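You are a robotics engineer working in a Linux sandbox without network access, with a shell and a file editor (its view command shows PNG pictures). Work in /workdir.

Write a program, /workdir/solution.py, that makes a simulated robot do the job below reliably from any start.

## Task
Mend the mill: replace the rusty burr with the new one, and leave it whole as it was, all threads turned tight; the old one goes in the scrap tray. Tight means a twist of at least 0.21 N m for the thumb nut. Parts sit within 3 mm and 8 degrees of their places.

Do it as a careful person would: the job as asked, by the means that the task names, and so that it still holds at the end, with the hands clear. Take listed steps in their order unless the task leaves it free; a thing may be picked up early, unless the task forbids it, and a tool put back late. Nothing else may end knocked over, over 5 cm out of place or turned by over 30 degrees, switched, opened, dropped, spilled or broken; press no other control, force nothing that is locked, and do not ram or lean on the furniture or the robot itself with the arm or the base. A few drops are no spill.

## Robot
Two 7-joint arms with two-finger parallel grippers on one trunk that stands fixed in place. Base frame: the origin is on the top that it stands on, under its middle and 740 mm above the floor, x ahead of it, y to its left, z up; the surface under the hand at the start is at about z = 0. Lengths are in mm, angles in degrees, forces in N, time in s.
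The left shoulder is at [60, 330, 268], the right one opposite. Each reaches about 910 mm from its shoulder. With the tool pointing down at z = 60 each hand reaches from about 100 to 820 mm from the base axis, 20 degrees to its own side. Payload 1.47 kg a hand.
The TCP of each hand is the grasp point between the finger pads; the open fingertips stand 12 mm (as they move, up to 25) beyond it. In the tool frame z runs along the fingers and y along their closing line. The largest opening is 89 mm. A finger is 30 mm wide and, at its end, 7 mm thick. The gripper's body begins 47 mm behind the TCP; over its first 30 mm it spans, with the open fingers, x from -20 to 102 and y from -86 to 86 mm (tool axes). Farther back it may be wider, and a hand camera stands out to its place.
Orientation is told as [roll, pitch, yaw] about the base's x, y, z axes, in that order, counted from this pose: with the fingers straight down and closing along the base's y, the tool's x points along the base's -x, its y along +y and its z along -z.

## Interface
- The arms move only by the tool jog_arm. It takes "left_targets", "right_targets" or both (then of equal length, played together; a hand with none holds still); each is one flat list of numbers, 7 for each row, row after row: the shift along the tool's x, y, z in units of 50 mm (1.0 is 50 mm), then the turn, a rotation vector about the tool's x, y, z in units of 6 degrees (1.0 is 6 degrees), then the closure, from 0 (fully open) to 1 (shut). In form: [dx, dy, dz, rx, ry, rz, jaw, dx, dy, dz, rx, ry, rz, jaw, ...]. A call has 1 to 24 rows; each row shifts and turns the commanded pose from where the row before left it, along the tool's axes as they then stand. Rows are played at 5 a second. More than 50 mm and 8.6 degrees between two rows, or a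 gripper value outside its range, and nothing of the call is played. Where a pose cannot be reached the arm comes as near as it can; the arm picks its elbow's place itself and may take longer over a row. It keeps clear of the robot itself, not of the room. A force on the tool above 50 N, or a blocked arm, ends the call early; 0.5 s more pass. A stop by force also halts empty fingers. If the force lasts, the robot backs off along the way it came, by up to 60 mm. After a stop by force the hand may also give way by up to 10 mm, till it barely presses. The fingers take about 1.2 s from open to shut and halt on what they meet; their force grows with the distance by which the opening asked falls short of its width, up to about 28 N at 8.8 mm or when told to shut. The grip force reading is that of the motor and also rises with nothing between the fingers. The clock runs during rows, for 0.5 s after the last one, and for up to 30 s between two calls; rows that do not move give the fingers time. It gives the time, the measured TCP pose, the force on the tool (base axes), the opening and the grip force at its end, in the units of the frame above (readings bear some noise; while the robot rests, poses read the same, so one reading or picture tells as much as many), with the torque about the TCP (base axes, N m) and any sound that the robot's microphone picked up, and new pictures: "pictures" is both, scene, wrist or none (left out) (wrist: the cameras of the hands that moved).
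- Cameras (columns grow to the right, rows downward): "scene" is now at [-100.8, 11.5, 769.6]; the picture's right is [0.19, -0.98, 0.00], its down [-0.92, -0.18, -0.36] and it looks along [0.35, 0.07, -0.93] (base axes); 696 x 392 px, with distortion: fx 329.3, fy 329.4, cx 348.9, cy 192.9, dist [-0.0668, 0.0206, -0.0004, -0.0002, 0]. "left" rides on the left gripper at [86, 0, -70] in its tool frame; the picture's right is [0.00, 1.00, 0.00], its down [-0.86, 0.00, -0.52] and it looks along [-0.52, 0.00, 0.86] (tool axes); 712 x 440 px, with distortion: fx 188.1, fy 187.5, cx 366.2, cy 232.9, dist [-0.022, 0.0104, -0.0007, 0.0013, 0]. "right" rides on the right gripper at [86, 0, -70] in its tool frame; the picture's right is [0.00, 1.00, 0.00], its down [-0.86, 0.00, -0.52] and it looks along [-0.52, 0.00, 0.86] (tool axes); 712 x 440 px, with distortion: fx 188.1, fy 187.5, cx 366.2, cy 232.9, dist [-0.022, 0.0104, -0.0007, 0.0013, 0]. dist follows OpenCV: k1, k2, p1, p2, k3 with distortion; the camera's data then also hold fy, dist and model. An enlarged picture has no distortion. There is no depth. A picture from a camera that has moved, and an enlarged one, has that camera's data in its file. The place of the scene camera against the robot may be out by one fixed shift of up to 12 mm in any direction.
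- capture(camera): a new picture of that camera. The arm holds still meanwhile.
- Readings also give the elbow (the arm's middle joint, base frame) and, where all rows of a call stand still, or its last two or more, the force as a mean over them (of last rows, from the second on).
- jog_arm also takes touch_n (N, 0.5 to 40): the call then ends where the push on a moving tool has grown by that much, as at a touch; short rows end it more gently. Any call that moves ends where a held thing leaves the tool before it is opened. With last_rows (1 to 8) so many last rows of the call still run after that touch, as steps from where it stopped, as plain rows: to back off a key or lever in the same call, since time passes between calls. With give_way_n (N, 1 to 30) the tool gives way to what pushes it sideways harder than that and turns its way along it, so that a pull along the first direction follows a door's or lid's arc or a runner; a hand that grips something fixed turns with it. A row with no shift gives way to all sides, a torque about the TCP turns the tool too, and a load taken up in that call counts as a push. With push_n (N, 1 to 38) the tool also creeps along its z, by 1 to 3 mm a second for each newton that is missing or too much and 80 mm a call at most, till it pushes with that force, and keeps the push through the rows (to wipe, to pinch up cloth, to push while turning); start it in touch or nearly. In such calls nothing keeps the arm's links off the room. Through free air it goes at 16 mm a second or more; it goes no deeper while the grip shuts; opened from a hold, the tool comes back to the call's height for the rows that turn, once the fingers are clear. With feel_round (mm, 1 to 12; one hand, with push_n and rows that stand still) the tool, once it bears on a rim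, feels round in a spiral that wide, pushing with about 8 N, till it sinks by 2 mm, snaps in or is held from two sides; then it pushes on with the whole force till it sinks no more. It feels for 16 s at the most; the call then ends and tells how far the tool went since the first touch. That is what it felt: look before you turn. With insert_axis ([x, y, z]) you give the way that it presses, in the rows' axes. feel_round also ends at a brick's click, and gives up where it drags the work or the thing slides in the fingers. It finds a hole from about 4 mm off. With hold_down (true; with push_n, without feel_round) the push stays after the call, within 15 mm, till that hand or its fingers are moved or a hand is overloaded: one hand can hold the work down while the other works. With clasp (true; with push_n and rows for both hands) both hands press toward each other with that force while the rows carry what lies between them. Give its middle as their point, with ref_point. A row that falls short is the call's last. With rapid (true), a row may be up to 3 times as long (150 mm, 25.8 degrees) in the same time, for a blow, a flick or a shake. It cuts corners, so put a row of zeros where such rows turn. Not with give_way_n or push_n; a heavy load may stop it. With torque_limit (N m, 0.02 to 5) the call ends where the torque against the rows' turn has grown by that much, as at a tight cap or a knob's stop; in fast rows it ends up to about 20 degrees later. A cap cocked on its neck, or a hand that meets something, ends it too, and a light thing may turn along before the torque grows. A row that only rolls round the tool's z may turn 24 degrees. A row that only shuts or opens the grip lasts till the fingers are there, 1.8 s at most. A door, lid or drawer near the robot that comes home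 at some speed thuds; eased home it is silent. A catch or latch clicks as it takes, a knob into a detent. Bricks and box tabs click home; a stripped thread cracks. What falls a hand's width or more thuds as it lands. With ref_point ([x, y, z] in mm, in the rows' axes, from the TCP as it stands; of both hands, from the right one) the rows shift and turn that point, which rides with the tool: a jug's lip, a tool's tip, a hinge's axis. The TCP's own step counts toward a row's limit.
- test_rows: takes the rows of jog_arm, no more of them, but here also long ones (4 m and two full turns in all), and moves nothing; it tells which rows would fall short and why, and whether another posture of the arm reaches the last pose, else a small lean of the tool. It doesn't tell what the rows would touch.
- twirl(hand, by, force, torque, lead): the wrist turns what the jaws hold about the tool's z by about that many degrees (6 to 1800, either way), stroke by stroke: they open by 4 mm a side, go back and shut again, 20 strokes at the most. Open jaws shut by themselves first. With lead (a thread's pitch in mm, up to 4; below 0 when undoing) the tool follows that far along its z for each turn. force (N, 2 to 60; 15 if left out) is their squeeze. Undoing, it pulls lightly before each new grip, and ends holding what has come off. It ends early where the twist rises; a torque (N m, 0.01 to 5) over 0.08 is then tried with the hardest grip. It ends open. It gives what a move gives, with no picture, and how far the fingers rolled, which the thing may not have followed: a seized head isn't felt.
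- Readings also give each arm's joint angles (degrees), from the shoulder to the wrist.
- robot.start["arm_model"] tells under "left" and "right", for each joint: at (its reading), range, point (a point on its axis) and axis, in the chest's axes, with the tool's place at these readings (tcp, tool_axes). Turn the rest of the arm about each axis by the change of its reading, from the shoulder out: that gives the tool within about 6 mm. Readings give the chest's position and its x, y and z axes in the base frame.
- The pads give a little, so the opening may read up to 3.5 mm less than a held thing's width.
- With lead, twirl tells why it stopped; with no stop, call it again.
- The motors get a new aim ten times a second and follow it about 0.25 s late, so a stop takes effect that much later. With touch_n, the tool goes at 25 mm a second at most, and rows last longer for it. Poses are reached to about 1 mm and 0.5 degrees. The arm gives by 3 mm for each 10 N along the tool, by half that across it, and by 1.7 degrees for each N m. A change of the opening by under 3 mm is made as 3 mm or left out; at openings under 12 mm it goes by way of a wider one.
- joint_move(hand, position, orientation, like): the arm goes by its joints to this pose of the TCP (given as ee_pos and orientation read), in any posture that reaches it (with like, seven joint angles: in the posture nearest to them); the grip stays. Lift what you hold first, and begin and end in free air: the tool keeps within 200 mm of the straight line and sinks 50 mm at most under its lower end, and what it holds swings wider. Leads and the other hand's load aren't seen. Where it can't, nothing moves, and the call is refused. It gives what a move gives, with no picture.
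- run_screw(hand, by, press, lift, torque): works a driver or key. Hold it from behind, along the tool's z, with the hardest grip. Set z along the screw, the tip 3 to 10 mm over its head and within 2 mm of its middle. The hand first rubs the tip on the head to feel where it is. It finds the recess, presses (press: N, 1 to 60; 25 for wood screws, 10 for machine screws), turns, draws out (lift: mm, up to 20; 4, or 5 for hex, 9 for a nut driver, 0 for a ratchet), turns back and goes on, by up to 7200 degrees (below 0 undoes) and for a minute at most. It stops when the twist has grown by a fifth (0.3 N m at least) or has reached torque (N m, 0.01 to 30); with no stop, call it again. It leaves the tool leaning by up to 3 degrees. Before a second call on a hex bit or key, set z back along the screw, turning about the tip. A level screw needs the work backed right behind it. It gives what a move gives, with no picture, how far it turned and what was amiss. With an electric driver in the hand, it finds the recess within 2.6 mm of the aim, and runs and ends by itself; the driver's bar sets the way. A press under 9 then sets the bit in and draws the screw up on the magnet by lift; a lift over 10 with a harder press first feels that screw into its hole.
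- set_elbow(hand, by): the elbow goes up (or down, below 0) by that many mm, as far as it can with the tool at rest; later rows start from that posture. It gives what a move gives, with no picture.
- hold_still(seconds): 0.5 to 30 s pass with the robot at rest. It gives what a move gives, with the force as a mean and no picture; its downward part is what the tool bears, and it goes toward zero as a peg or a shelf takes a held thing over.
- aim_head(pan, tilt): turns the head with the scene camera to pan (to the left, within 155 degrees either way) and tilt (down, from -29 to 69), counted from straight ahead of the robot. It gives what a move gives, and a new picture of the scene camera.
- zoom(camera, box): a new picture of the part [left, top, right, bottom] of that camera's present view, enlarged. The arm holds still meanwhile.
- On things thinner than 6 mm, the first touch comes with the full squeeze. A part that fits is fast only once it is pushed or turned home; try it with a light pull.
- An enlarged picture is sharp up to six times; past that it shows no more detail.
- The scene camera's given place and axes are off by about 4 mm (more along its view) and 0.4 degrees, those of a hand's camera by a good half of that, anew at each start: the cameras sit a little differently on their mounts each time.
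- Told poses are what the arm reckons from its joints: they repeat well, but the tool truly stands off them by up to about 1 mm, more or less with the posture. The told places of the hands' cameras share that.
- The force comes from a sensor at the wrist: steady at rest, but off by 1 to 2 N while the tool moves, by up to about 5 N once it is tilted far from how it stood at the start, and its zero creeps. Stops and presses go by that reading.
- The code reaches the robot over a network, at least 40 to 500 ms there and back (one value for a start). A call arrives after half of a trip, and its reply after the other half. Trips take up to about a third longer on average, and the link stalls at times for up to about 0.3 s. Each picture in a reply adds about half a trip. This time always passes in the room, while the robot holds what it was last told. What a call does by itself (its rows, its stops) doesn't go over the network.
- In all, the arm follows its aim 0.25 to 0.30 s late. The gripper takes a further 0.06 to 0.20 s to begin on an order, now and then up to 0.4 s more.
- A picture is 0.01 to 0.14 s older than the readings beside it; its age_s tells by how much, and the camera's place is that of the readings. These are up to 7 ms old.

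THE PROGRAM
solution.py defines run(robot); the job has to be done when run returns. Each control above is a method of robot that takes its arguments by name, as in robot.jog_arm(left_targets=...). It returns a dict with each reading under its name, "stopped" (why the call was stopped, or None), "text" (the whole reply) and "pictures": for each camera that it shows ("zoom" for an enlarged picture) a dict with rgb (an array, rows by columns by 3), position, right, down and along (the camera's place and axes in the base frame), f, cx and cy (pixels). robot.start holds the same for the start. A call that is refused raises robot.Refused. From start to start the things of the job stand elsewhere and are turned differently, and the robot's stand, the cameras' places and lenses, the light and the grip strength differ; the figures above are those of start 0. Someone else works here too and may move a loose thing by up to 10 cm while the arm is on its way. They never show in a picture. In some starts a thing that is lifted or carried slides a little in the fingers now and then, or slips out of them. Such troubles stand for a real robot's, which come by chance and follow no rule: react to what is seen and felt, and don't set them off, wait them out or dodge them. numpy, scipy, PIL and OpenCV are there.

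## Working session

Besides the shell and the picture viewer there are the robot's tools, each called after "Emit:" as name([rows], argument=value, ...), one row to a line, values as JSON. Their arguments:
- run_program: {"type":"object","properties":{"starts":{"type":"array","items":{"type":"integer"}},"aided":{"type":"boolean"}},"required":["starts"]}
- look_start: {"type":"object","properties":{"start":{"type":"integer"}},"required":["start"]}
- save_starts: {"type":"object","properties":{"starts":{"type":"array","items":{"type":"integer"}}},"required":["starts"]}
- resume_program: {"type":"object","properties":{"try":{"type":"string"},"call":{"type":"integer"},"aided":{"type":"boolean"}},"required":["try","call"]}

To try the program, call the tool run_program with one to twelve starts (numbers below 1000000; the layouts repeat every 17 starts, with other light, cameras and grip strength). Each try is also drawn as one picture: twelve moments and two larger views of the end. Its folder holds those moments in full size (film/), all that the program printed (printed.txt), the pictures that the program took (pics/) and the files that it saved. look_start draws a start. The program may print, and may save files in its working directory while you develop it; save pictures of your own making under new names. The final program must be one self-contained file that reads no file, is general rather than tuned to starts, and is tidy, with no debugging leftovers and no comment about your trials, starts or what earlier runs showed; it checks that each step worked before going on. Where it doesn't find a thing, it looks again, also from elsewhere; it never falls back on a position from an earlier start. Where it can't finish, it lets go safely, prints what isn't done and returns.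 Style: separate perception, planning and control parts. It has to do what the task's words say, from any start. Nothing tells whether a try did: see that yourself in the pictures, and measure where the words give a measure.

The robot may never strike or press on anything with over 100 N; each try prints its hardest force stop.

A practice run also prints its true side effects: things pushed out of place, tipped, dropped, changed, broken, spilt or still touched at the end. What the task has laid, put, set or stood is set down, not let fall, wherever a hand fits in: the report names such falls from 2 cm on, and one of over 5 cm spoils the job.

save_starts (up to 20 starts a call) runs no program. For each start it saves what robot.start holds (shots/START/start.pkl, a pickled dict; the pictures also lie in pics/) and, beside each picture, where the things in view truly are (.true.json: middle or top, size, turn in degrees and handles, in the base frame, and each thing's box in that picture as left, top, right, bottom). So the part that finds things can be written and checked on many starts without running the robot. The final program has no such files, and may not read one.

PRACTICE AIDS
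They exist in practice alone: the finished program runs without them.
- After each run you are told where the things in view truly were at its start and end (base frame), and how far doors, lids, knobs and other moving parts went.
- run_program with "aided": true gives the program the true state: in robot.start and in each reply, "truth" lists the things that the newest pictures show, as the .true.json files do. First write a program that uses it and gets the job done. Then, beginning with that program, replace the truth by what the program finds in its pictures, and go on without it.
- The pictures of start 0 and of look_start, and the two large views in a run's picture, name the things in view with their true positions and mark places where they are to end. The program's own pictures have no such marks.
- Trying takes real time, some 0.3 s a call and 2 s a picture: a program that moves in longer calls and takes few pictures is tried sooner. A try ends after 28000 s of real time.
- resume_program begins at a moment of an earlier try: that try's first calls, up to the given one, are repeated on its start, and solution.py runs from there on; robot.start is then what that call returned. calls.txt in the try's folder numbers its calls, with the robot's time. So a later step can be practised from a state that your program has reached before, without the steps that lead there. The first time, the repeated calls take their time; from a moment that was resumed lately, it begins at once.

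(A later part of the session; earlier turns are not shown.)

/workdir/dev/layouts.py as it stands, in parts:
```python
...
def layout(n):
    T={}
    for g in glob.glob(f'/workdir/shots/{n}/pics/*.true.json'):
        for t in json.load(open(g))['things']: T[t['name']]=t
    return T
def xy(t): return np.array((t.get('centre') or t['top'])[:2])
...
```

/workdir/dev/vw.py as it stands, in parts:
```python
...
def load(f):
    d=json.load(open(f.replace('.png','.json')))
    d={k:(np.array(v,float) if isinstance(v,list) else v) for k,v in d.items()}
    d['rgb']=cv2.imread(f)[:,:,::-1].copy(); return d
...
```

```bash
cd /workdir; cat src/d_planning.py src/e_control.py
```

```text
# ----------------------------------------------------------------------------------------------------
# Planning. A stance is a pose of a hand with its fingers straight down: x, y and z of the TCP, and yaw.
# ----------------------------------------------------------------------------------------------------

FINGER_REACH = 25       # fingertips beyond the TCP, near a grip
FINGER_PLAY = 14        # the hand opens this much wider than a part
LOOSE_HEIGHT = 55       # higher than any loose part on the table
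HIGH = 390
TWIST_LIMIT = 150
POLE = np.array([[0, 0, 50, 800], [48, 0, 28, 800]], float)


class Reach:
    """The geometry of one arm. In polar terms a stance is azimuth, radius and the twist of the wrist."""

    def __init__(self, model, chest):
        self.model, self.chest = model, np.asarray(chest, float)
        self.shoulder = (self.chest + model["point"][0])[:2]

    def tool_pose(self, joints):
        points = np.array([*self.model["point"], self.model["tcp"]], float)
        axes, frame = np.array(self.model["axis"], float), np.array(self.model["tool_axes"], float)
        for i, change in enumerate(np.radians(np.subtract(joints, self.model["at"]))):
            turn = Rotation.from_rotvec(axes[i] * change / np.linalg.norm(axes[i])).as_matrix().T
            points[i + 1:] = (points[i + 1:] - points[i]) @ turn + points[i]
            axes[i + 1:] = axes[i + 1:] @ turn
            frame = frame @ turn
        return self.chest + points[-1], frame.T

    def polar(self, stances):
        stances = np.asarray(stances, float)
        x, y = np.moveaxis(stances[..., :2] - self.shoulder, -1, 0)
        azimuth = np.degrees(np.arctan2(y, x))
        return np.stack([azimuth, np.hypot(x, y), wrap(stances[..., 3] - azimuth - 180)], -1)

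    def stances(self, polar, z):
        azimuth, radius, twist = np.moveaxis(np.asarray(polar, float), -1, 0)
        x, y = radius * unit(azimuth)
        return np.stack([x + self.shoulder[0], y + self.shoulder[1], z + 0 * x, azimuth + 180 + twist], -1)

    def posture(self, stance):
        """Joint angles for a stance, with the whole arm in one upright plane."""
        azimuth, _, twist = self.polar(stance)
        sense = np.sign(self.model["axis"][0][2])

        def joints(bends):
            return [sense * azimuth, bends[0], 0, bends[1], 0, bends[2], -sense * twist]

        def misses(bends):
            position, axes = self.tool_pose(joints(bends))
            return np.hstack([position - stance[:3], 100 * (axes - tool_axes(stance[3])).ravel()])

        return np.array(joints(least_squares(misses, [0, 90, 90]).x))

    def high_stance(self, place, twist=0.0):
        """A stance above everything on the table, as near to a place as the arm gets up there."""
        azimuth, radius, _ = self.polar([*place[:2], 0, 0])
        return self.stances([azimuth, np.clip(radius, 270, 430), twist], HIGH)

    def margin(self, places, nearest=170, farthest=705):
        """How far places lie inside the ring that the hand reaches."""
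        radius = np.linalg.norm(np.asarray(places)[..., :2] - self.shoulder, axis=-1)
        return np.minimum(radius - nearest, farthest - radius)


@dataclass(eq=False)
class Part:
    kind: Kind
    foot: np.ndarray
    yaw: float
    place: str                  # "mill", "table", "tray", "hand" or "lost"
    grip_turn: float = 0.0      # the hand's yaw counted from the part's
    grip_offset: np.ndarray = field(default_factory=lambda: np.zeros(3))    # the foot from the TCP, tool axes

    def discs(self):
        return [(*(self.foot[:2] + x * unit(self.yaw)), radius, self.foot[2] + top) for x, radius, top in self.kind.discs]

    def grip_stance(self, yaw):
        return np.array([*self.foot[:2], self.foot[2] + self.kind.tips + FINGER_REACH, yaw])

    def held_stance(self, foot, yaw):
        """The stance in which the hand holds this part with its foot at a place."""
        return np.array([*(foot - tool_axes(yaw) @ self.grip_offset), yaw])


def hand_discs(kind, held=None):
    """Upright discs that cover the hand and its load: x and y in the frame of its yaw, radius, bottom from the TCP."""
    half = (kind.width + FINGER_PLAY) / 2
    discs = [(0, 0, 48, 47), (-45, 0, 36, 47), (-78, 0, 32, 47)]
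    for side in (-1, 1):
        discs += [(0, side * (half + 3), 17, -FINGER_REACH), (0, side * (half + 22), 20, 0), (0, side * 54, 32, 47)]
    if held:
        bottom = -held.grip_offset[2]
        discs += [(*(x * unit(-held.grip_turn)), radius, bottom - 0.2 * x) for x, radius, _ in kind.discs]
    return np.array(discs, float)


class Bench:
    """What is known of the table: the mill, the tray, the parts, and where something else stands."""

    def __init__(self):
        self.mill = self.tray = None
        self.parts = {}
        self.avoided = []
        self.open_space = np.zeros(TABLE.shape)

    def fixed_discs(self):
        discs = [(*self.mill.foot[:2], MILL_RADIUS, 50), (*self.mill.foot[:2], 8, STUD_TOP)] if self.mill else []
        if self.tray:
            axes = turned(self.tray.yaw)[:2, :2]
            discs += [(*(self.tray.foot[:2] + axes @ (x, y)), 30, TRAY_HEIGHT) for x in (-42, 0, 42) for y in (-27, 27)]
        return discs + self.avoided

    def obstacles(self, apart_from=None):
        standing = [part for part in self.parts.values() if part is not apart_from and part.place not in ("hand", "lost")]
        return np.array([*POLE, *self.fixed_discs(), *(disc for part in standing for disc in part.discs())])

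    def chart(self, bare):
        """Takes all that is neither bare table nor a known thing as tall, and notes each cell's distance from it."""
        cells = TABLE.points(0)[..., :2]
        for x, y, radius, _ in self.obstacles()[len(POLE):]:
            bare = bare | (np.linalg.norm(cells - (x, y), axis=-1) < radius + 22)
        tall = ndimage.binary_opening(~bare, np.ones((7, 7)))
        self.open_space = TABLE.step * (ndimage.distance_transform_edt(~tall) - ndimage.distance_transform_edt(tall))

    def clearance(self, stances, discs, apart_from=None):
        """The least gap between the hand's discs and anything that stands up to them, for each stance."""
        stances = np.asarray(stances, float)
        cos, sin = unit(stances[..., 3:])
        x = stances[..., :1] + cos * discs[:, 0] - sin * discs[:, 1]
        y = stances[..., 1:2] + sin * discs[:, 0] + cos * discs[:, 1]
        gaps = TABLE.lookup(self.open_space, np.stack([x, y], -1)) - discs[:, 2]
        for ox, oy, radius, top in self.obstacles(apart_from):
            gap = np.hypot(x - ox, y - oy) - radius - discs[:, 2]
            gaps = np.where(stances[..., 2:3] + discs[:, 3] < top + 6, np.minimum(gaps, gap), gaps)
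        return gaps.min(-1)

    def safe_height(self):
        """The height above which fingertips and loads pass over the mill."""
        return max(STUD_TOP, *self.obstacles()[len(POLE):, 3]) + 12


def ease(bench, reach, stances, discs, apart_from=None):
    """Rates stances by the room round the hand and the twist of the wrist."""
    twist = np.abs(reach.polar(stances)[..., 2])
    room = np.minimum(bench.clearance(stances, discs, apart_from), 45)
    return np.where(twist < TWIST_LIMIT, room - 0.04 * twist - 0.5 * np.maximum(twist - 120, 0), -np.inf)


def best_first(stances, scores, count=12):
    return [stances[i] for i in np.argsort(-scores)[:count] if np.isfinite(scores[i])]


def grip_stances(bench, reach, part):
    """Ways to take a part, best first. The way in which it came off the mill is sure to put it back."""
    turns = np.arange(0, 360, 180 if part.kind.period >= 180 else 30)
    stances = np.array([part.grip_stance(part.yaw + part.grip_turn + turn) for turn in turns])
    if part.place == "mill":
        scores = ease(bench, reach, stances + (0, 0, LOOSE_HEIGHT, 0), hand_discs(part.kind), part)
    else:
        scores = ease(bench, reach, stances, hand_discs(part.kind), part)
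        scores[0] += 25 * (part.kind is not NEW_BURR)
    return best_first(stances, scores)


def seating_stances(bench, reach, part):
    """Ways to hold a part on its seat in the mill, best first: as it was, else turned so that it looks the same."""
    turns = np.arange(0, 360, part.kind.period or 30)
    seat = at_height(bench.mill.foot, part.kind.seat)
    stances = np.array([part.held_stance(seat, bench.mill.yaw + part.grip_turn + turn) for turn in turns])
    scores = ease(bench, reach, stances + (0, 0, 2 * LOOSE_HEIGHT, 0), hand_discs(part.kind))
    scores[0] += 60 * (part.kind is not NEW_BURR)
    return best_first(stances, scores)


def parking_stances(bench, reach, part, near, also=None):
    """Free spots on the table for a held part, best first. They lie in easy reach, also of another arm if named."""
    spots = Grid((120, -600), (600, 600), 20).points(0).reshape(-1, 3)
    for arm in filter(None, (reach, also)):
        spots = spots[arm.margin(spots, 240, 620) > 0]
    yaws = reach.polar(np.hstack([spots, spots[:, :1]]))[:, :1] + 180 + np.arange(-120, 121, 30)
    stances = np.array([part.held_stance(spot, yaw) for spot, row in zip(spots, yaws) for yaw in row])
    discs = hand_discs(part.kind, part)
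    scores = ease(bench, reach, stances, discs) - 0.08 * np.linalg.norm(stances[:, :2] - near[:2], axis=1)
    scores[bench.clearance(stances, discs) < 12] = -np.inf
    return best_first(stances, scores, 30)[::3]


def tray_stances(bench, reach, part):
    """Ways to stand a held part in the tray, best first."""
    axes = turned(bench.tray.yaw)
    spots = np.array([bench.tray.foot + axes @ (x, y, TRAY_FLOOR) for x in (-22, 0, 22) for y in (-8, 0, 8)])
    stances = np.array([part.held_stance(spot, yaw) for spot in spots for yaw in range(0, 360, 30)])
    scores = ease(bench, reach, stances, hand_discs(part.kind)) + np.minimum(reach.margin(stances), 30)
    return best_first(stances, scores - 0.3 * np.linalg.norm(stances[:, :2] - bench.tray.foot[:2], axis=1))


def routes(bench, reach, start, goal, discs, count=2):
    """Paths round the shoulder, the roomiest short ones first. They keep the start's height where the arm can."""
    first, last = reach.polar(start), reach.polar(goal)
    share = np.linspace(0, 1, 21)[:, None]
    bulges = np.array([(azimuth, radius, twist) for azimuth in (0, -8, 8) for radius in (0, -50, 50, -110, 110, -180)
                       for twist in (0, -45, 45, -90, 90)])
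    paths = first + share * (last - first) + np.sin(np.pi * share) * bulges[:, None]
    low = np.minimum([-np.inf, 200, -TWIST_LIMIT], np.minimum(first, last))
    high = np.maximum([np.inf, 630, TWIST_LIMIT], np.maximum(first, last))
    paths = np.clip(paths, low, high)
    ceiling = np.interp(paths[..., 1], (450, 620), (start[2], goal[2]))
    paths = reach.stances(paths, np.maximum(ceiling, goal[2]))
    steps = np.linalg.norm(np.diff(paths, axis=1) * (1, 1, 1, 3.5), axis=2)
    squeeze = np.maximum(20 - bench.clearance(paths, discs), 0)
    costs = np.sum(steps * (1 + 0.02 * (squeeze[:, 1:] ** 2 + squeeze[:, :-1] ** 2)), axis=1)
    order = np.argsort(costs)[:count]
    strides = np.clip(28 / (steps[order].max(1) + 1e-6), 1, 20).astype(int)
    return [path[:0:-stride][::-1] for path, stride in zip(paths[order], strides)]


def choose_worker(bench, reaches):
    """The arm that reaches the mill best and, if one does, also the tray and the new burr."""
    def fitness(reach):
        loose = [reach.margin(bench.parts[NEW_BURR].foot), reach.margin(bench.tray.foot) + 15]
        at_mill = reach.margin(bench.mill.foot, 190, 665)
        return 4 * min(at_mill, 0) + np.clip(loose, -15, 30).sum() + 0.2 * min(at_mill, 150)

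    return int(np.argmax([fitness(reach) for reach in reaches]))


# ----------------------------------------------------------------------------------------------------
# Control
# ----------------------------------------------------------------------------------------------------

FULL_OPENING = 88.8
ROWS_PER_CALL = 24
UPRIGHT = (-10, 0, 20, 0, 10, 0)    # joints 2 to 7


class Arm:
    """One arm with its gripper and camera. It keeps track of the commanded pose, to which the rows add."""

    def __init__(self, robot, side):
        self.robot, self.side = robot, side
        self.reach = Reach(robot.start["arm_model"][side], robot.start["chest position"])
        self.read(robot.start)
        self.aim, self.aim_axes = self.position, self.axes
        self.jaw = float(np.clip(1 - self.opening / FULL_OPENING, 0, 1))
        self.lens = Camera(robot.start["pictures"][side])
        self.mount = (self.lens.eye - self.position) @ self.axes, self.lens.axes @ self.axes
        self.camera_shift = np.zeros(3)
        self.upright = False

    def read(self, reply):
        self.position = np.array(reply[f"{self.side}_ee_pos"], float)
        self.axes = turned(*reply[f"{self.side}_orientation"][::-1]) @ FINGERS_DOWN
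        self.force = np.array(reply[f"{self.side}_force"], float)
        self.opening = reply[f"{self.side}_gripper_width"]
        self.joints = np.array(reply[f"{self.side}_joint angles"], float)

    @property
    def yaw(self):
        return bearing(-self.aim_axes[:, 0])

    @property
    def stance(self):
        return np.array([*self.aim, self.yaw])

    def rows(self, stances, step, turn):
        """Rows that lead from the commanded pose through these stances."""
        rows, position, axes = [], self.aim, self.aim_axes
        for stance in np.atleast_2d(stances):
            goal, goal_axes = stance[:3], tool_axes(stance[3])
            shift, spin = goal - position, Rotation.from_matrix(axes.T @ goal_axes).as_rotvec()
            count = int(np.ceil(max(np.linalg.norm(shift) / step, np.degrees(np.linalg.norm(spin)) / turn, 0.5)))
            for k in range(count):
                local = (axes @ Rotation.from_rotvec(spin * k / count).as_matrix()).T @ shift
                rows.append([*(local / count / 50), *(np.degrees(spin) / count / 6), self.jaw])
            position, axes = goal, goal_axes
        return rows

    def targets(self, rows):
        return {f"{self.side}_targets": [float(value) for row in rows for value in row]}

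    def play(self, rows, **guards):
        """Plays rows, and tells whether one of the guards ended them."""
        for first in range(0, len(rows), ROWS_PER_CALL):
            batch, before = rows[first:first + ROWS_PER_CALL], self.aim
            reply = self.robot.jog_arm(**self.targets(batch), **guards)
            self.read(reply)
            for row in batch:
                self.aim = self.aim + self.aim_axes @ row[:3] * 50
                self.aim_axes = self.aim_axes @ Rotation.from_rotvec(np.radians(row[3:6]) * 6).as_matrix()
            short = "out of reach" in reply["text"]
            if reply["stopped"] or short or "push_n" in guards:
                self.aim, self.aim_axes = self.position, self.axes
            elif np.linalg.norm(self.aim - before) > 15:
                self.aim = (self.aim + self.position) / 2
            if short:
                raise Setback(f"the {self.side} arm fell short of its aim")
            if reply["stopped"]:
                if guards and "asked" in reply["stopped"]:
                    return True
                raise Setback(reply["stopped"])
        return False

    def move(self, stances, step=40, turn=8, **guards):
        return self.play(self.rows(stances, step, turn), **guards)

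    def can_move(self, stances):
        rows = self.rows(stances, np.inf, 170)
        return "fall short" not in self.robot.test_rows(**self.targets(rows))["text"]

    def to_height(self, z, step=30, **guards):
        return self.move([*self.aim[:2], z, self.yaw], step, **guards)

    def roll(self, angle, sink=0.0, turn=24, **guards):
        """Turns clockwise, as seen from above, about the fingers' axis."""
        count = int(np.ceil(abs(angle) / turn))
        return self.play([[0, 0, sink / count / 50, 0, 0, angle / count / 6, self.jaw]] * count, **guards) if count else False

    def set_opening(self, width):
        jaw = float(np.clip(1 - width / FULL_OPENING, 0, 1))
        if jaw != self.jaw:
            self.jaw = jaw
            self.play([[0, 0, 0, 0, 0, 0, jaw]] * 2)

    def look(self, point=None, radius=None):
        """The whole picture of the hand's camera, or an enlarged one of a ball round a point."""
        if point is None:
            picture = self.robot.capture(camera=self.side)["pictures"][self.side]
        else:
            self.lens.eye, self.lens.axes = self.position + self.axes @ self.mount[0], self.mount[1] @ self.axes.T
            picture = self.robot.zoom(camera=self.side, box=self.lens.box_round(point, radius))["pictures"]["zoom"]
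        return View(picture, self.axes @ self.camera_shift)

    def swing(self, joints, splits=3):
        """Goes by the joints to a posture; where the way is refused, in two halves."""
        position, axes = self.reach.tool_pose(joints)
        orientation = Rotation.from_matrix(axes @ FINGERS_DOWN).as_euler("xyz", degrees=True)
        try:
            reply = self.robot.joint_move(hand=self.side, position=position.tolist(), orientation=orientation.tolist(),
                                          like=joints.tolist())
        except self.robot.Refused as refusal:
            if not splits:
                raise Setback(str(refusal))
            self.swing((self.joints + joints) / 2, splits - 1)
            return self.swing(joints, splits - 1)
        self.read(reply)
        self.aim, self.aim_axes = self.position, self.axes
        if reply["stopped"]:
            raise Setback(reply["stopped"])

    def withdraw(self):
        """Up and away from everything on the table."""
        if not self.upright:
            high = self.reach.high_stance(self.aim)
            high[2:] = max(high[2], self.aim[2]), self.yaw
            if self.can_move([high]):
                self.move(high)

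    def stand_upright(self):
        """Out of the way of the head camera and the other arm."""
        if not self.upright:
            self.withdraw()
            self.swing(np.array([self.reach.posture(self.reach.high_stance(self.aim))[0], *UPRIGHT]))
            self.upright = True

    def get_ready(self, place):
        """From upright to a stance high over a place."""
        if self.upright:
            self.swing(self.reach.posture(self.reach.high_stance(place)))
            self.upright = False
```

```bash
cd /workdir; cat src/f_job.py
```

```text
# ----------------------------------------------------------------------------------------------------
# The job
# ----------------------------------------------------------------------------------------------------

ATTEMPTS = 6
NUT_FREE = NUT.seat + THREAD_TURNS * THREAD_PITCH      # height of the nut's foot where its thread takes
NUT_OPENING = 38


class Repair:
    def __init__(self, robot):
        self.robot = robot
        self.arms = [Arm(robot, side) for side in HANDS]
        self.worker = self.helper = None
        self.bench = Bench()
        self.bare = np.zeros(TABLE.shape, bool)
        self.stroke = None      # the yaws between which the hand can turn over the nut

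    # Looking --------------------------------------------------------------------------------------

    def head_views(self):
        whole = View(self.robot.aim_head(pan=0, tilt=69)["pictures"]["scene"])
        boxes = [whole.box_round((270, y, 20), 185) for y in (230, -230)]
        return [whole] + [View(self.robot.zoom(camera="scene", box=box)["pictures"]["zoom"]) for box in boxes]

    def survey(self):
        """Finds the mill, the tray and the new burr, charts the table and chooses the working arm."""
        views = [View(picture) for picture in self.robot.start["pictures"].values()]
        for arm in self.arms:
            arm.stand_upright()
        views += self.head_views()
        self.bare = np.any([bare_table(view) for view in views], axis=0)
        best = lambda found: max(filter(None, found), key=lambda s: s.support, default=None)
        bench = self.bench
        bench.mill = best(find_mill(view, *view.extent()) for view in views[-2:])
        bench.tray = best(find_tray(view, *view.extent()) for view in views[-2:])
        burr = best(find_part(view, NEW_BURR, *view.extent()) for view in views[-2:])
        if not (bench.mill and bench.tray and burr):
            raise Setback("not found")
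        bench.parts[NEW_BURR] = Part(NEW_BURR, burr.foot, 0.0, "table")
        bench.avoided = [(*bench.mill.foot[:2], 105, 142)]
        bench.chart(self.bare)
        choice = choose_worker(bench, [arm.reach for arm in self.arms])
        self.worker, self.helper = self.arms[choice], self.arms[1 - choice]

    def measure_mill(self):
        """Measures the spindle's place, the crank's heading and the camera's place on the hand."""
        arm, bench = self.worker, self.bench
        arm.get_ready(bench.mill.foot)
        self.bare |= bare_table(arm.look())
        bench.chart(self.bare)
        self.go_over_mill()
        mill = find_mill(arm.look(at_height(bench.mill.foot, 100), 120), bench.mill.foot, 50)
        if not mill:
            raise Setback("the mill is not where it was seen")
        bench.mill = mill
        self.go_over_mill()
        self.stroke = self.free_stroke()
        views, sightings, frames = [], [], []
        for yaw in np.linspace(*self.stroke, 4):
            self.turn_to(yaw)
            view = arm.look(at_height(mill.foot, 108), 100)
            sighting = find_mill(view, mill.foot, 12)
            if sighting:
                views.append(view)
                sightings.append(sighting)
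                frames.append(arm.axes)
        axis, arm.camera_shift, miss = calibrate(sightings, frames)
        for view, axes in zip(views, frames):
            view.eye += axes @ arm.camera_shift
        heading = crank_heading(views, axis)
        note("mill", axis, arm.camera_shift, miss, heading, [s.support for s in sightings], self.stroke)
        if len(views) < 3 or miss > 0.8 or heading is None:
            raise Setback("the mill could not be measured")
        bench.mill, bench.avoided = Sighting(axis, heading), []
        for kind in (OLD_BURR, BUSH, HOPPER, COLLAR, CRANK, NUT):
            bench.parts[kind] = Part(kind, at_height(axis, kind.seat), heading, "mill")
        bench.chart(self.bare)

    def locate(self, arm, part):
        """Looks for a loose part round where it was last seen."""
        view = arm.look(part.foot + (0, 0, 20), 140)
        found = find_part(view, part.kind, part.foot, 125)
        note("locate", part.kind.name, found and (found.foot - part.foot, found.yaw - part.yaw, found.support))
        if not found:
            raise Setback(f"the {part.kind.name} is not to be seen")
        self.update(part, found)

    @staticmethod
    def update(part, sighting):
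        part.foot = sighting.foot
        if part.kind.period:
            part.yaw += wrap(sighting.yaw - part.yaw, part.kind.period)

    # Moving about ---------------------------------------------------------------------------------

    def travel(self, arm, goals, kind, held=None):
        """Takes the hand over the first of these stances that it can reach, and returns that."""
        discs = hand_discs(kind, held)
        height = self.bench.safe_height() + (held.grip_offset[2] if held else FINGER_REACH)
        if arm.aim[2] < height - 3:
            arm.to_height(height)
        if not held:
            arm.set_opening(kind.width + FINGER_PLAY)
        for goal in goals:
            arm.get_ready(goal)
            over = np.array([*goal[:2], height, goal[3]])
            for path in routes(self.bench, arm.reach, arm.stance, over, discs):
                if arm.can_move([*path, goal]):
                    arm.move(path, step=30 if held else 40)
                    if arm.aim[2] > height + 3:
                        arm.move(over)
                    return goal
        raise Setback(f"the {arm.side} hand finds no way to its place for the {kind.name}")

    def go_over_mill(self):
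        arm, bench = self.worker, self.bench
        stances = np.array([[*bench.mill.foot[:2], bench.safe_height() + FINGER_REACH, yaw] for yaw in range(0, 360, 15)])
        self.travel(arm, best_first(stances, ease(bench, arm.reach, stances, hand_discs(NUT))), NUT)

    def turn_to(self, yaw):
        """Rolls the working hand to a yaw within its stroke."""
        middle = np.mean(self.stroke)
        self.worker.roll(wrap(self.worker.yaw - middle) - wrap(yaw - middle))

    def free_stroke(self):
        """The least and greatest yaw to which the hand can roll from here, down at the nut."""
        arm = self.worker
        twist, ends = arm.reach.polar(arm.stance)[2], []
        for sense in (-1, 1):
            for turn in np.arange(125 - sense * twist, -1, -20):
                stances = [[*arm.aim[:2], NUT.seat + NUT.tips + FINGER_REACH, arm.yaw + sense * t] for t in np.linspace(0, turn, 9)]
                if self.bench.clearance(np.add(stances, (0, 0, LOOSE_HEIGHT, 0)), hand_discs(NUT)[:3]).min() > -10 and arm.can_move(stances):
                    break
            ends.append(arm.yaw + sense * max(turn, 0))
        return ends[0], ends[0] + (ends[1] - ends[0]) // 30 * 30

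    # Handling -------------------------------------------------------------------------------------

    def grip(self, arm, kind):
        arm.set_opening(0)
        if abs(arm.opening - kind.width) > 2:
            raise Setback(f"the fingers did not meet the {kind.name}")

    def reach_for(self, arm, part):
        """Brings the open fingers round a part."""
        kind, bench = part.kind, self.bench
        stance = self.travel(arm, grip_stances(bench, arm.reach, part), kind)
        for _ in range(3 * (part.place != "mill")):
            expected = part.foot
            self.locate(arm, part)
            stance = self.travel(arm, grip_stances(bench, arm.reach, part), kind)
            if distance(expected, part.foot) < 30:
                break
        if part.place != "mill":
            arm.move([*stance[:2], max(LOOSE_HEIGHT + FINGER_REACH, stance[2] + 20), stance[3]])
        else:
            arm.move([*stance[:2], STUD_TOP + 8 + FINGER_REACH, stance[3]])
        if arm.move(stance, step=5, touch_n=4):
            raise Setback(f"the fingers touched something over the {kind.name}")

    def see_between_fingers(self, arm, part, foot):
        kind = part.kind
        view = arm.look(foot + (0, 0, kind.top / 2), 75 if kind in (HOPPER, CRANK) else 40)
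        found = find_part(view, kind, foot, 6, part.yaw)
        note("between", kind.name, found and (arm.axes.T @ (found.foot - foot), found.yaw - part.yaw, found.support))
        return found

    def pick_up(self, arm, part):
        kind = part.kind
        self.reach_for(arm, part)
        if part.place != "mill":
            found = self.see_between_fingers(arm, part, part.foot)
            if not found or distance(found.foot, arm.position) > 4:
                raise Setback(f"the {kind.name} is not between the fingers")
            self.update(part, found)
        self.grip(arm, kind)
        if part.place != "mill":
            self.update(part, self.see_between_fingers(arm, part, part.foot) or found)
        self.lift(arm, part)

    def lift(self, arm, part):
        part.grip_offset = arm.axes.T @ (part.foot - arm.position)
        part.grip_turn = wrap(arm.yaw - part.yaw)
        on_spindle, part.place = part.place == "mill", "hand"
        note("lift", part.kind.name, part.grip_offset, part.grip_turn)
        if on_spindle and arm.to_height(STUD_TOP + 4 + part.grip_offset[2], step=5, touch_n=10):
            raise Setback(f"the {part.kind.name} sticks on the spindle")

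    def release(self, arm, part, place, z):
        part.foot = at_height(arm.position + arm.axes @ part.grip_offset, z)
        part.yaw, part.place = arm.yaw - part.grip_turn, place
        arm.set_opening(part.kind.width + FINGER_PLAY)

    def set_down(self, arm, part, stance, place):
        """Lowers a held part till it stands, and lets go."""
        level = stance[2] - part.grip_offset[2]
        arm.move(stance + (0, 0, LOOSE_HEIGHT + 20 * (part.kind is CRANK), 0))
        force = 8 if part.kind is CRANK else 3
        touched = arm.move(stance + (0, 0, 6, 0), step=5, touch_n=force + 1) or arm.move(stance - (0, 0, 6, 0), step=2, touch_n=force)
        note("set down", part.kind.name, touched, arm.position[2] - stance[2])
        if not touched or arm.position[2] > stance[2] + 8:
            self.bench.avoided.append((*stance[:2], 40, LOOSE_HEIGHT))
            raise Setback(f"the {part.kind.name} did not come to stand")
        self.release(arm, part, place, round(level))

    def park(self, arm, part, also=None):
        spots = parking_stances(self.bench, arm.reach, part, self.bench.mill.foot, also)
        self.set_down(arm, part, self.travel(arm, spots, part.kind, part), "table")

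    def scrap(self, arm, part):
        bench = self.bench
        for _ in range(4):
            self.travel(arm, tray_stances(bench, arm.reach, part), part.kind, part)
            expected = bench.tray.foot
            tray = find_tray(arm.look(expected, 170), expected, 130)
            note("tray", tray)
            if not tray:
                raise Setback("the tray is not to be seen")
            bench.tray = tray
            if tray.support > 0.85 and distance(tray.foot, expected) < 30:
                break
        self.set_down(arm, part, self.travel(arm, tray_stances(bench, arm.reach, part), part.kind, part), "tray")

    def seat(self, arm, part):
        """Puts a held part over the spindle and down on its seat."""
        kind = part.kind
        stance = self.travel(arm, seating_stances(self.bench, arm.reach, part), kind, part)
        part.yaw = arm.yaw - part.grip_turn
        self.see_between_fingers(arm, part, arm.position + arm.axes @ part.grip_offset)
        rest = NUT_FREE if kind is NUT else kind.seat
        stance = stance + (0, 0, rest - kind.seat, 0)
        above = stance + (0, 0, STUD_TOP + 3 - rest, 0)
        arm.move(above, step=5)
        touched = arm.move(stance + (0, 0, 5, 0), step=4, touch_n=6) or arm.move(stance - (0, 0, 4, 0), step=2, touch_n=4)
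        note("seat", kind.name, touched, arm.position - stance[:3], arm.force)
        if not touched or arm.position[2] > stance[2] + 2:
            raise Setback(f"the {kind.name} did not go down on its seat")
        self.release(arm, part, "mill", rest)
        part.foot = at_height(self.bench.mill.foot, rest)

    # The nut --------------------------------------------------------------------------------------

    def grip_nut(self, yaw):
        arm, nut = self.worker, self.bench.parts[NUT]
        arm.set_opening(NUT_OPENING)
        self.turn_to(yaw)
        arm.move(nut.grip_stance(arm.yaw))
        self.grip(arm, NUT)

    def unscrew_nut(self):
        arm, nut = self.worker, self.bench.parts[NUT]
        self.reach_for(arm, nut)
        low, high = self.stroke
        turned_by = 0.0
        while turned_by < 360 * (THREAD_TURNS + 3):
            self.grip_nut(low)
            rise = min((high - low) / 360 * THREAD_PITCH, NUT_FREE + 0.5 - nut.foot[2])
            arm.roll(low - high, sink=-rise)
            turned_by += high - low
            nut.foot[2] = min(nut.foot[2] + rise, NUT_FREE)
            note("undo", turned_by, arm.opening, arm.force)
            if turned_by > 360 * THREAD_TURNS + 60:
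                before = arm.position
                if not arm.to_height(arm.aim[2] + 4, step=1, touch_n=5):
                    nut.foot += arm.position - before
                    return self.lift(arm, nut)
        raise Setback("the thumb nut does not come off")

    def screw_nut(self):
        arm, nut = self.worker, self.bench.parts[NUT]
        low, high = self.stroke
        turned_by = 0.0
        while turned_by < 360 * (THREAD_TURNS + 3):
            self.grip_nut(high)
            sink = min((high - low) / 360 * THREAD_PITCH, nut.foot[2] - NUT.seat)
            near = turned_by + high - low > 360 * THREAD_TURNS - 120
            stopped = arm.roll(high - low, sink=sink + 0.5 * (turned_by == 0), turn=6 if near else 24, torque_limit=0.3)
            done = wrap(high - arm.yaw - 150) + 150
            turned_by += done
            nut.foot[2] -= sink * done / (high - low)
            note("screw", turned_by, stopped, arm.opening, arm.force)
            if stopped:
                break
        for _ in range(2):
            self.grip_nut(np.mean(self.stroke) + 30)
            stopped = arm.roll(60, turn=3, torque_limit=0.5)
            note("tight", stopped, wrap(np.mean(self.stroke) + 30 - arm.yaw), arm.opening)
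        arm.set_opening(NUT.width + FINGER_PLAY)

    # The whole ------------------------------------------------------------------------------------

    def do(self):
        self.survey()
        self.measure_mill()
        arm, parts = self.worker, self.bench.parts
        self.unscrew_nut()
        self.park(arm, parts[NUT])
        for kind in (CRANK, COLLAR, HOPPER, BUSH):
            self.pick_up(arm, parts[kind])
            self.park(arm, parts[kind])
        self.pick_up(arm, parts[OLD_BURR])
        self.scrap(arm, parts[OLD_BURR])
        for kind in (NEW_BURR, BUSH, HOPPER, COLLAR, CRANK, NUT):
            self.pick_up(arm, parts[kind])
            self.seat(arm, parts[kind])
        self.screw_nut()
        self.go_over_mill()
        note("heading", crank_heading([arm.look(at_height(self.bench.mill.foot, 108), 100)], self.bench.mill.foot, self.bench.mill.yaw), self.bench.mill.yaw)
        arm.withdraw()


def run(robot):
    try:
        Repair(robot).do()
    except Setback as setback:
        print("Not done:", setback)
```

Emit:
save_starts(starts=[26,43,60,77,33,50,22,39])

```text
shots/26: start.pkl, pics/000_scene.true.json, pics/000_right.true.json, pics/000_left.true.json
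shots/43: start.pkl, pics/000_scene.true.json, pics/000_right.true.json, pics/000_left.true.json
shots/60: start.pkl, pics/000_scene.true.json, pics/000_right.true.json, pics/000_left.true.json
shots/77: start.pkl, pics/000_scene.true.json, pics/000_right.true.json, pics/000_left.true.json
shots/33: start.pkl, pics/000_scene.true.json, pics/000_right.true.json, pics/000_left.true.json
shots/50: start.pkl, pics/000_scene.true.json, pics/000_right.true.json, pics/000_left.true.json
shots/22: start.pkl, pics/000_scene.true.json, pics/000_right.true.json, pics/000_left.true.json
shots/39: start.pkl, pics/000_scene.true.json, pics/000_right.true.json, pics/000_left.true.json
```

```bash
cd /workdir; cat dev/layouts.py dev/src.py dev/vw.py dev/mont.py; ls runs | tail -20; tail -12 runs/025_start7/printed.txt; tail -8 runs/025_start8/printed.txt; nproc
```

```text
import json,glob,numpy as np
def layout(n):
    T={}
    for g in glob.glob(f'/workdir/shots/{n}/pics/*.true.json'):
        for t in json.load(open(g))['things']: T[t['name']]=t
    return T
def xy(t): return np.array((t.get('centre') or t['top'])[:2])
if __name__=='__main__':
    out={}
    for n in range(17):
        T=layout(n); s=f'{n:2d} '
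        out[n]=[xy(T[k]).tolist() for k in ('thumb nut','new burr','scrap tray')]+[T['mill crank']['yaw']]
        for k in ('thumb nut','new burr','scrap tray'):
            p=xy(T[k]); s+=f"{k[-4:]} ({p[0]:4.0f},{p[1]:4.0f}) L{np.linalg.norm(p-[60,330]):4.0f} R{np.linalg.norm(p-[60,-330]):4.0f} | "
        print(s)
    print(out)
import sys,glob; sys.path.insert(0,'/workdir/dev')
import time
def source(upto='z'): return ''.join(open(f).read() for f in sorted(glob.glob('/workdir/src/*.py')) if f.split('/')[-1][0]<=upto)
import numpy as np, cv2, json, glob
def load(f):
    d=json.load(open(f.replace('.png','.json')))
    d={k:(np.array(v,float) if isinstance(v,list) else v) for k,v in d.items()}
    d['rgb']=cv2.imread(f)[:,:,::-1].copy(); return d
def proj(c,P):
    d=np.asarray(P,float)-c['position']; w=d@c['along']
    x=d@c['right']/w; y=d@c['down']/w
    if 'dist' in c:
        k1,k2,p1,p2,k3=c['dist']; r2=x*x+y*y; g=1+k1*r2+k2*r2*r2+k3*r2**3
        x,y=x*g+2*p1*x*y+p2*(r2+2*x*x), y*g+p1*(r2+2*y*y)+2*p2*x*y
    return np.stack([c['f']*x+c['cx'],c.get('fy',c['f'])*y+c['cy']],-1)
def rect(c,xy,z,half,n=640,gamma=0.6,grid=5):
    t=(np.arange(n)-(n-1)/2)*2*half/n
    X,Y=np.meshgrid(xy[0]+t,xy[1]-t)
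    uv=proj(c,np.stack([X,Y,np.full_like(X,z)],-1)).astype(np.float32)
    im=cv2.remap(c['rgb'],uv[...,0],uv[...,1],cv2.INTER_CUBIC)
    im=(255*(im/255.)**gamma).astype(np.uint8)
    for k in range(-int(half//grid),int(half//grid)+1):
        u=int(round((n-1)/2+k*grid*n/2/half)); L=14 if k%2==0 else 7
        cv2.line(im,(u,0),(u,L),(255,0,0)); cv2.line(im,(0,u),(L,u),(255,0,0))
        for j in range(-int(half//grid),int(half//grid)+1):
            v=int(round((n-1)/2+j*grid*n/2/half)); cv2.circle(im,(u,v),1 if (k or j) else 3,(0,255,255),-1)
    return im
def sheet(ims,cols,out):
    h=max(i.shape[0] for i in ims); w=max(i.shape[1] for i in ims); rows=-(-len(ims)//cols)
    W=np.zeros((h*rows,w*cols,3),np.uint8)
    for k,i in enumerate(ims): W[k//cols*h:k//cols*h+i.shape[0],k%cols*w:k%cols*w+i.shape[1]]=i
    cv2.imwrite(out,W[:,:,::-1])
import sys, glob
from PIL import Image
def mont(files,out,cols=3,scale=1.0,rot=0):
    ims=[Image.open(f).convert('RGB') for f in files]
    if rot: ims=[i.rotate(rot) for i in ims]
    w=int(max(i.width for i in ims)*scale); h=int(max(i.height for i in ims)*scale)
    rows=(len(ims)+cols-1)//cols
    W=Image.new('RGB',(w*cols,h*rows))
    for k,i in enumerate(ims): W.paste(i.resize((int(i.width*scale),int(i.height*scale))),((k%cols)*w,(k//cols)*h))
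    W.save(out)
if __name__=='__main__':
    mont(sys.argv[5:],sys.argv[1],int(sys.argv[2]),float(sys.argv[3]),int(sys.argv[4]))
020_start1
020_start10
020_start11
020_start13
020_start16
020_start3
020_start5
021_start0
022_start0
023_start0
024_start0
025_start1
025_start2
025_start3
025_start4
025_start5
025_start6
025_start7
025_start8
026_start5
[94 c62] undo 1440.00 28.00 [-0.3  0.3  0.5]
[103 c67] undo 1680.00 28.00 [-1.1 -0.5  0.7]
[113 c72] undo 1920.00 28.00 [-0.4 -0.5 -0.6]
[123 c77] undo 2160.00 28.00 [-1.   0.1  0.3]
[132 c82] undo 2400.00 28.00 [-0.9 -0.2  0.4]
[134 c83] lift thumb nut [ 0.09 -0.32 34.2 ] -43.93
[147 c90] set down thumb nut True -0.50
[158 c98] lift crank [-0.13 -0.75 26.2 ] 180.00
[170 c105] set down crank True -0.90
[183 c113] lift notched collar [ 0.11  0.03 26.9 ] -150.00
[190 c117]   STOP stopped in row 19 (left hand): the held thing left the tool; the commanded pose is now the measured one
Not done: stopped in row 19 (left hand): the held thing left the tool; the commanded pose is now the measured one
[191 c113] set down crank True -0.40
[206 c121] lift notched collar [ 0.09 -0.59 28.  ] 0.00
[220 c128] set down notched collar True -0.10
[235 c136] lift hopper [-0.48 -0.85 63.4 ] 0.00
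[255 c144] set down hopper True -0.10
[274 c153] lift bush [ 0.2  -0.52 28.  ] 30.00
[287 c159]   STOP stopped in row 4 (right hand): the held thing left the tool; the commanded pose is now the measured one
Not done: stopped in row 4 (right hand): the held thing left the tool; the commanded pose is now the measured one
2
```

```bash
cd /workdir; python3 - <<'E'
import sys; sys.path.insert(0,'dev')
from layouts import *
import pickle
for n in (9,26,43,60,77,16,33,50,5,22,39):
    T=layout(n); s=pickle.load(open(f'shots/{n}/start.pkl','rb'))
    print(n,[xy(T[k]).round(0).tolist() for k in ('thumb nut','new burr','scrap tray')],T['mill crank']['yaw'],s['chest position'],[ (k,xy(T[k]).round(0).tolist()) for k in T if 'leaf' in k or 'sheet' in k or 'card' in k], s['head pan, tilt'] if 'head pan, tilt' in s else '')
print(T.keys())
E
ls runs/025_start7; sed -n 112,120p runs/025_start7/calls.txt | cut -c1-250; sed -n 152,162p runs/025_start8/calls.txt | cut -c1-250
```

```text
9 [[212.0, -300.0], [249.0, 35.0], [135.0, -113.0]] -90.0 [0.0, 0.1, 267.9] [('leaflet', [493.0, -260.0])] [-17.7, 65.2]
26 [[212.0, -300.0], [249.0, 35.0], [135.0, -113.0]] -90.0 [-0.0, -0.1, 267.9] [('leaflet', [493.0, -260.0])] [-20.3, 67.2]
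43 [[212.0, -300.0], [249.0, 35.0], [135.0, -113.0]] -90.0 [-0.0, -0.2, 268.0] [('leaflet', [493.0, -260.0])] [-25.6, 66.5]
60 [[212.0, -300.0], [249.0, 35.0], [135.0, -113.0]] -90.0 [0.2, -0.1, 267.9] [('leaflet', [493.0, -260.0])] [-42.8, 63.9]
77 [[212.0, -300.0], [249.0, 35.0], [135.0, -113.0]] -90.0 [-0.0, -0.1, 267.9] [('leaflet', [493.0, -260.0])] [-13.6, 68.7]
16 [[212.0, -300.0], [266.0, -172.0], [188.0, 94.0]] -90.0 [-0.0, -0.1, 267.9] [('leaflet', [492.0, -125.0])] [-17.4, 62.0]
33 [[212.0, -300.0], [266.0, -172.0], [188.0, 94.0]] -90.0 [0.0, 0.1, 268.0] [('leaflet', [492.0, -125.0])] [-26.0, 67.0]
50 [[212.0, -300.0], [266.0, -172.0], [188.0, 94.0]] -90.0 [-0.1, 0.1, 268.0] [('leaflet', [492.0, -125.0])] [-22.1, 63.0]
5 [[212.0, -250.0], [215.0, -94.0], [115.0, 166.0]] -90.0 [0.1, 0.1, 268.0] [('leaflet', [504.0, -85.0])] [-4.2, 66.7]
22 [[212.0, -250.0], [215.0, -94.0], [115.0, 166.0]] -90.0 [-0.1, -0.0, 268.1] [('leaflet', [504.0, -85.0])] [0.1, 65.7]
39 [[212.0, -250.0], [215.0, -94.0], [115.0, 166.0]] -90.0 [-0.0, -0.1, 268.2] [('leaflet', [504.0, -85.0])] [-1.1, 69.4]
dict_keys(['new burr', 'brass bush', 'brass hopper', 'notched collar', 'mill crank', 'thumb nut', 'rusty burr', 'scrap tray', 'leaflet'])
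calls.txt
film
film.png
pics
printed.txt
solution.py
112 181.2 s jog_arm
113 182.7 s jog_arm
114 184.9 s jog_arm
115 185.9 s jog_arm
116 186.0 s test_rows
117 190.3 s jog_arm
152 272.3 s jog_arm
153 274.1 s jog_arm
154 277.4 s jog_arm
155 278.5 s jog_arm
156 278.7 s test_rows
157 283.5 s jog_arm
158 285.6 s jog_arm
159 286.9 s jog_arm
```

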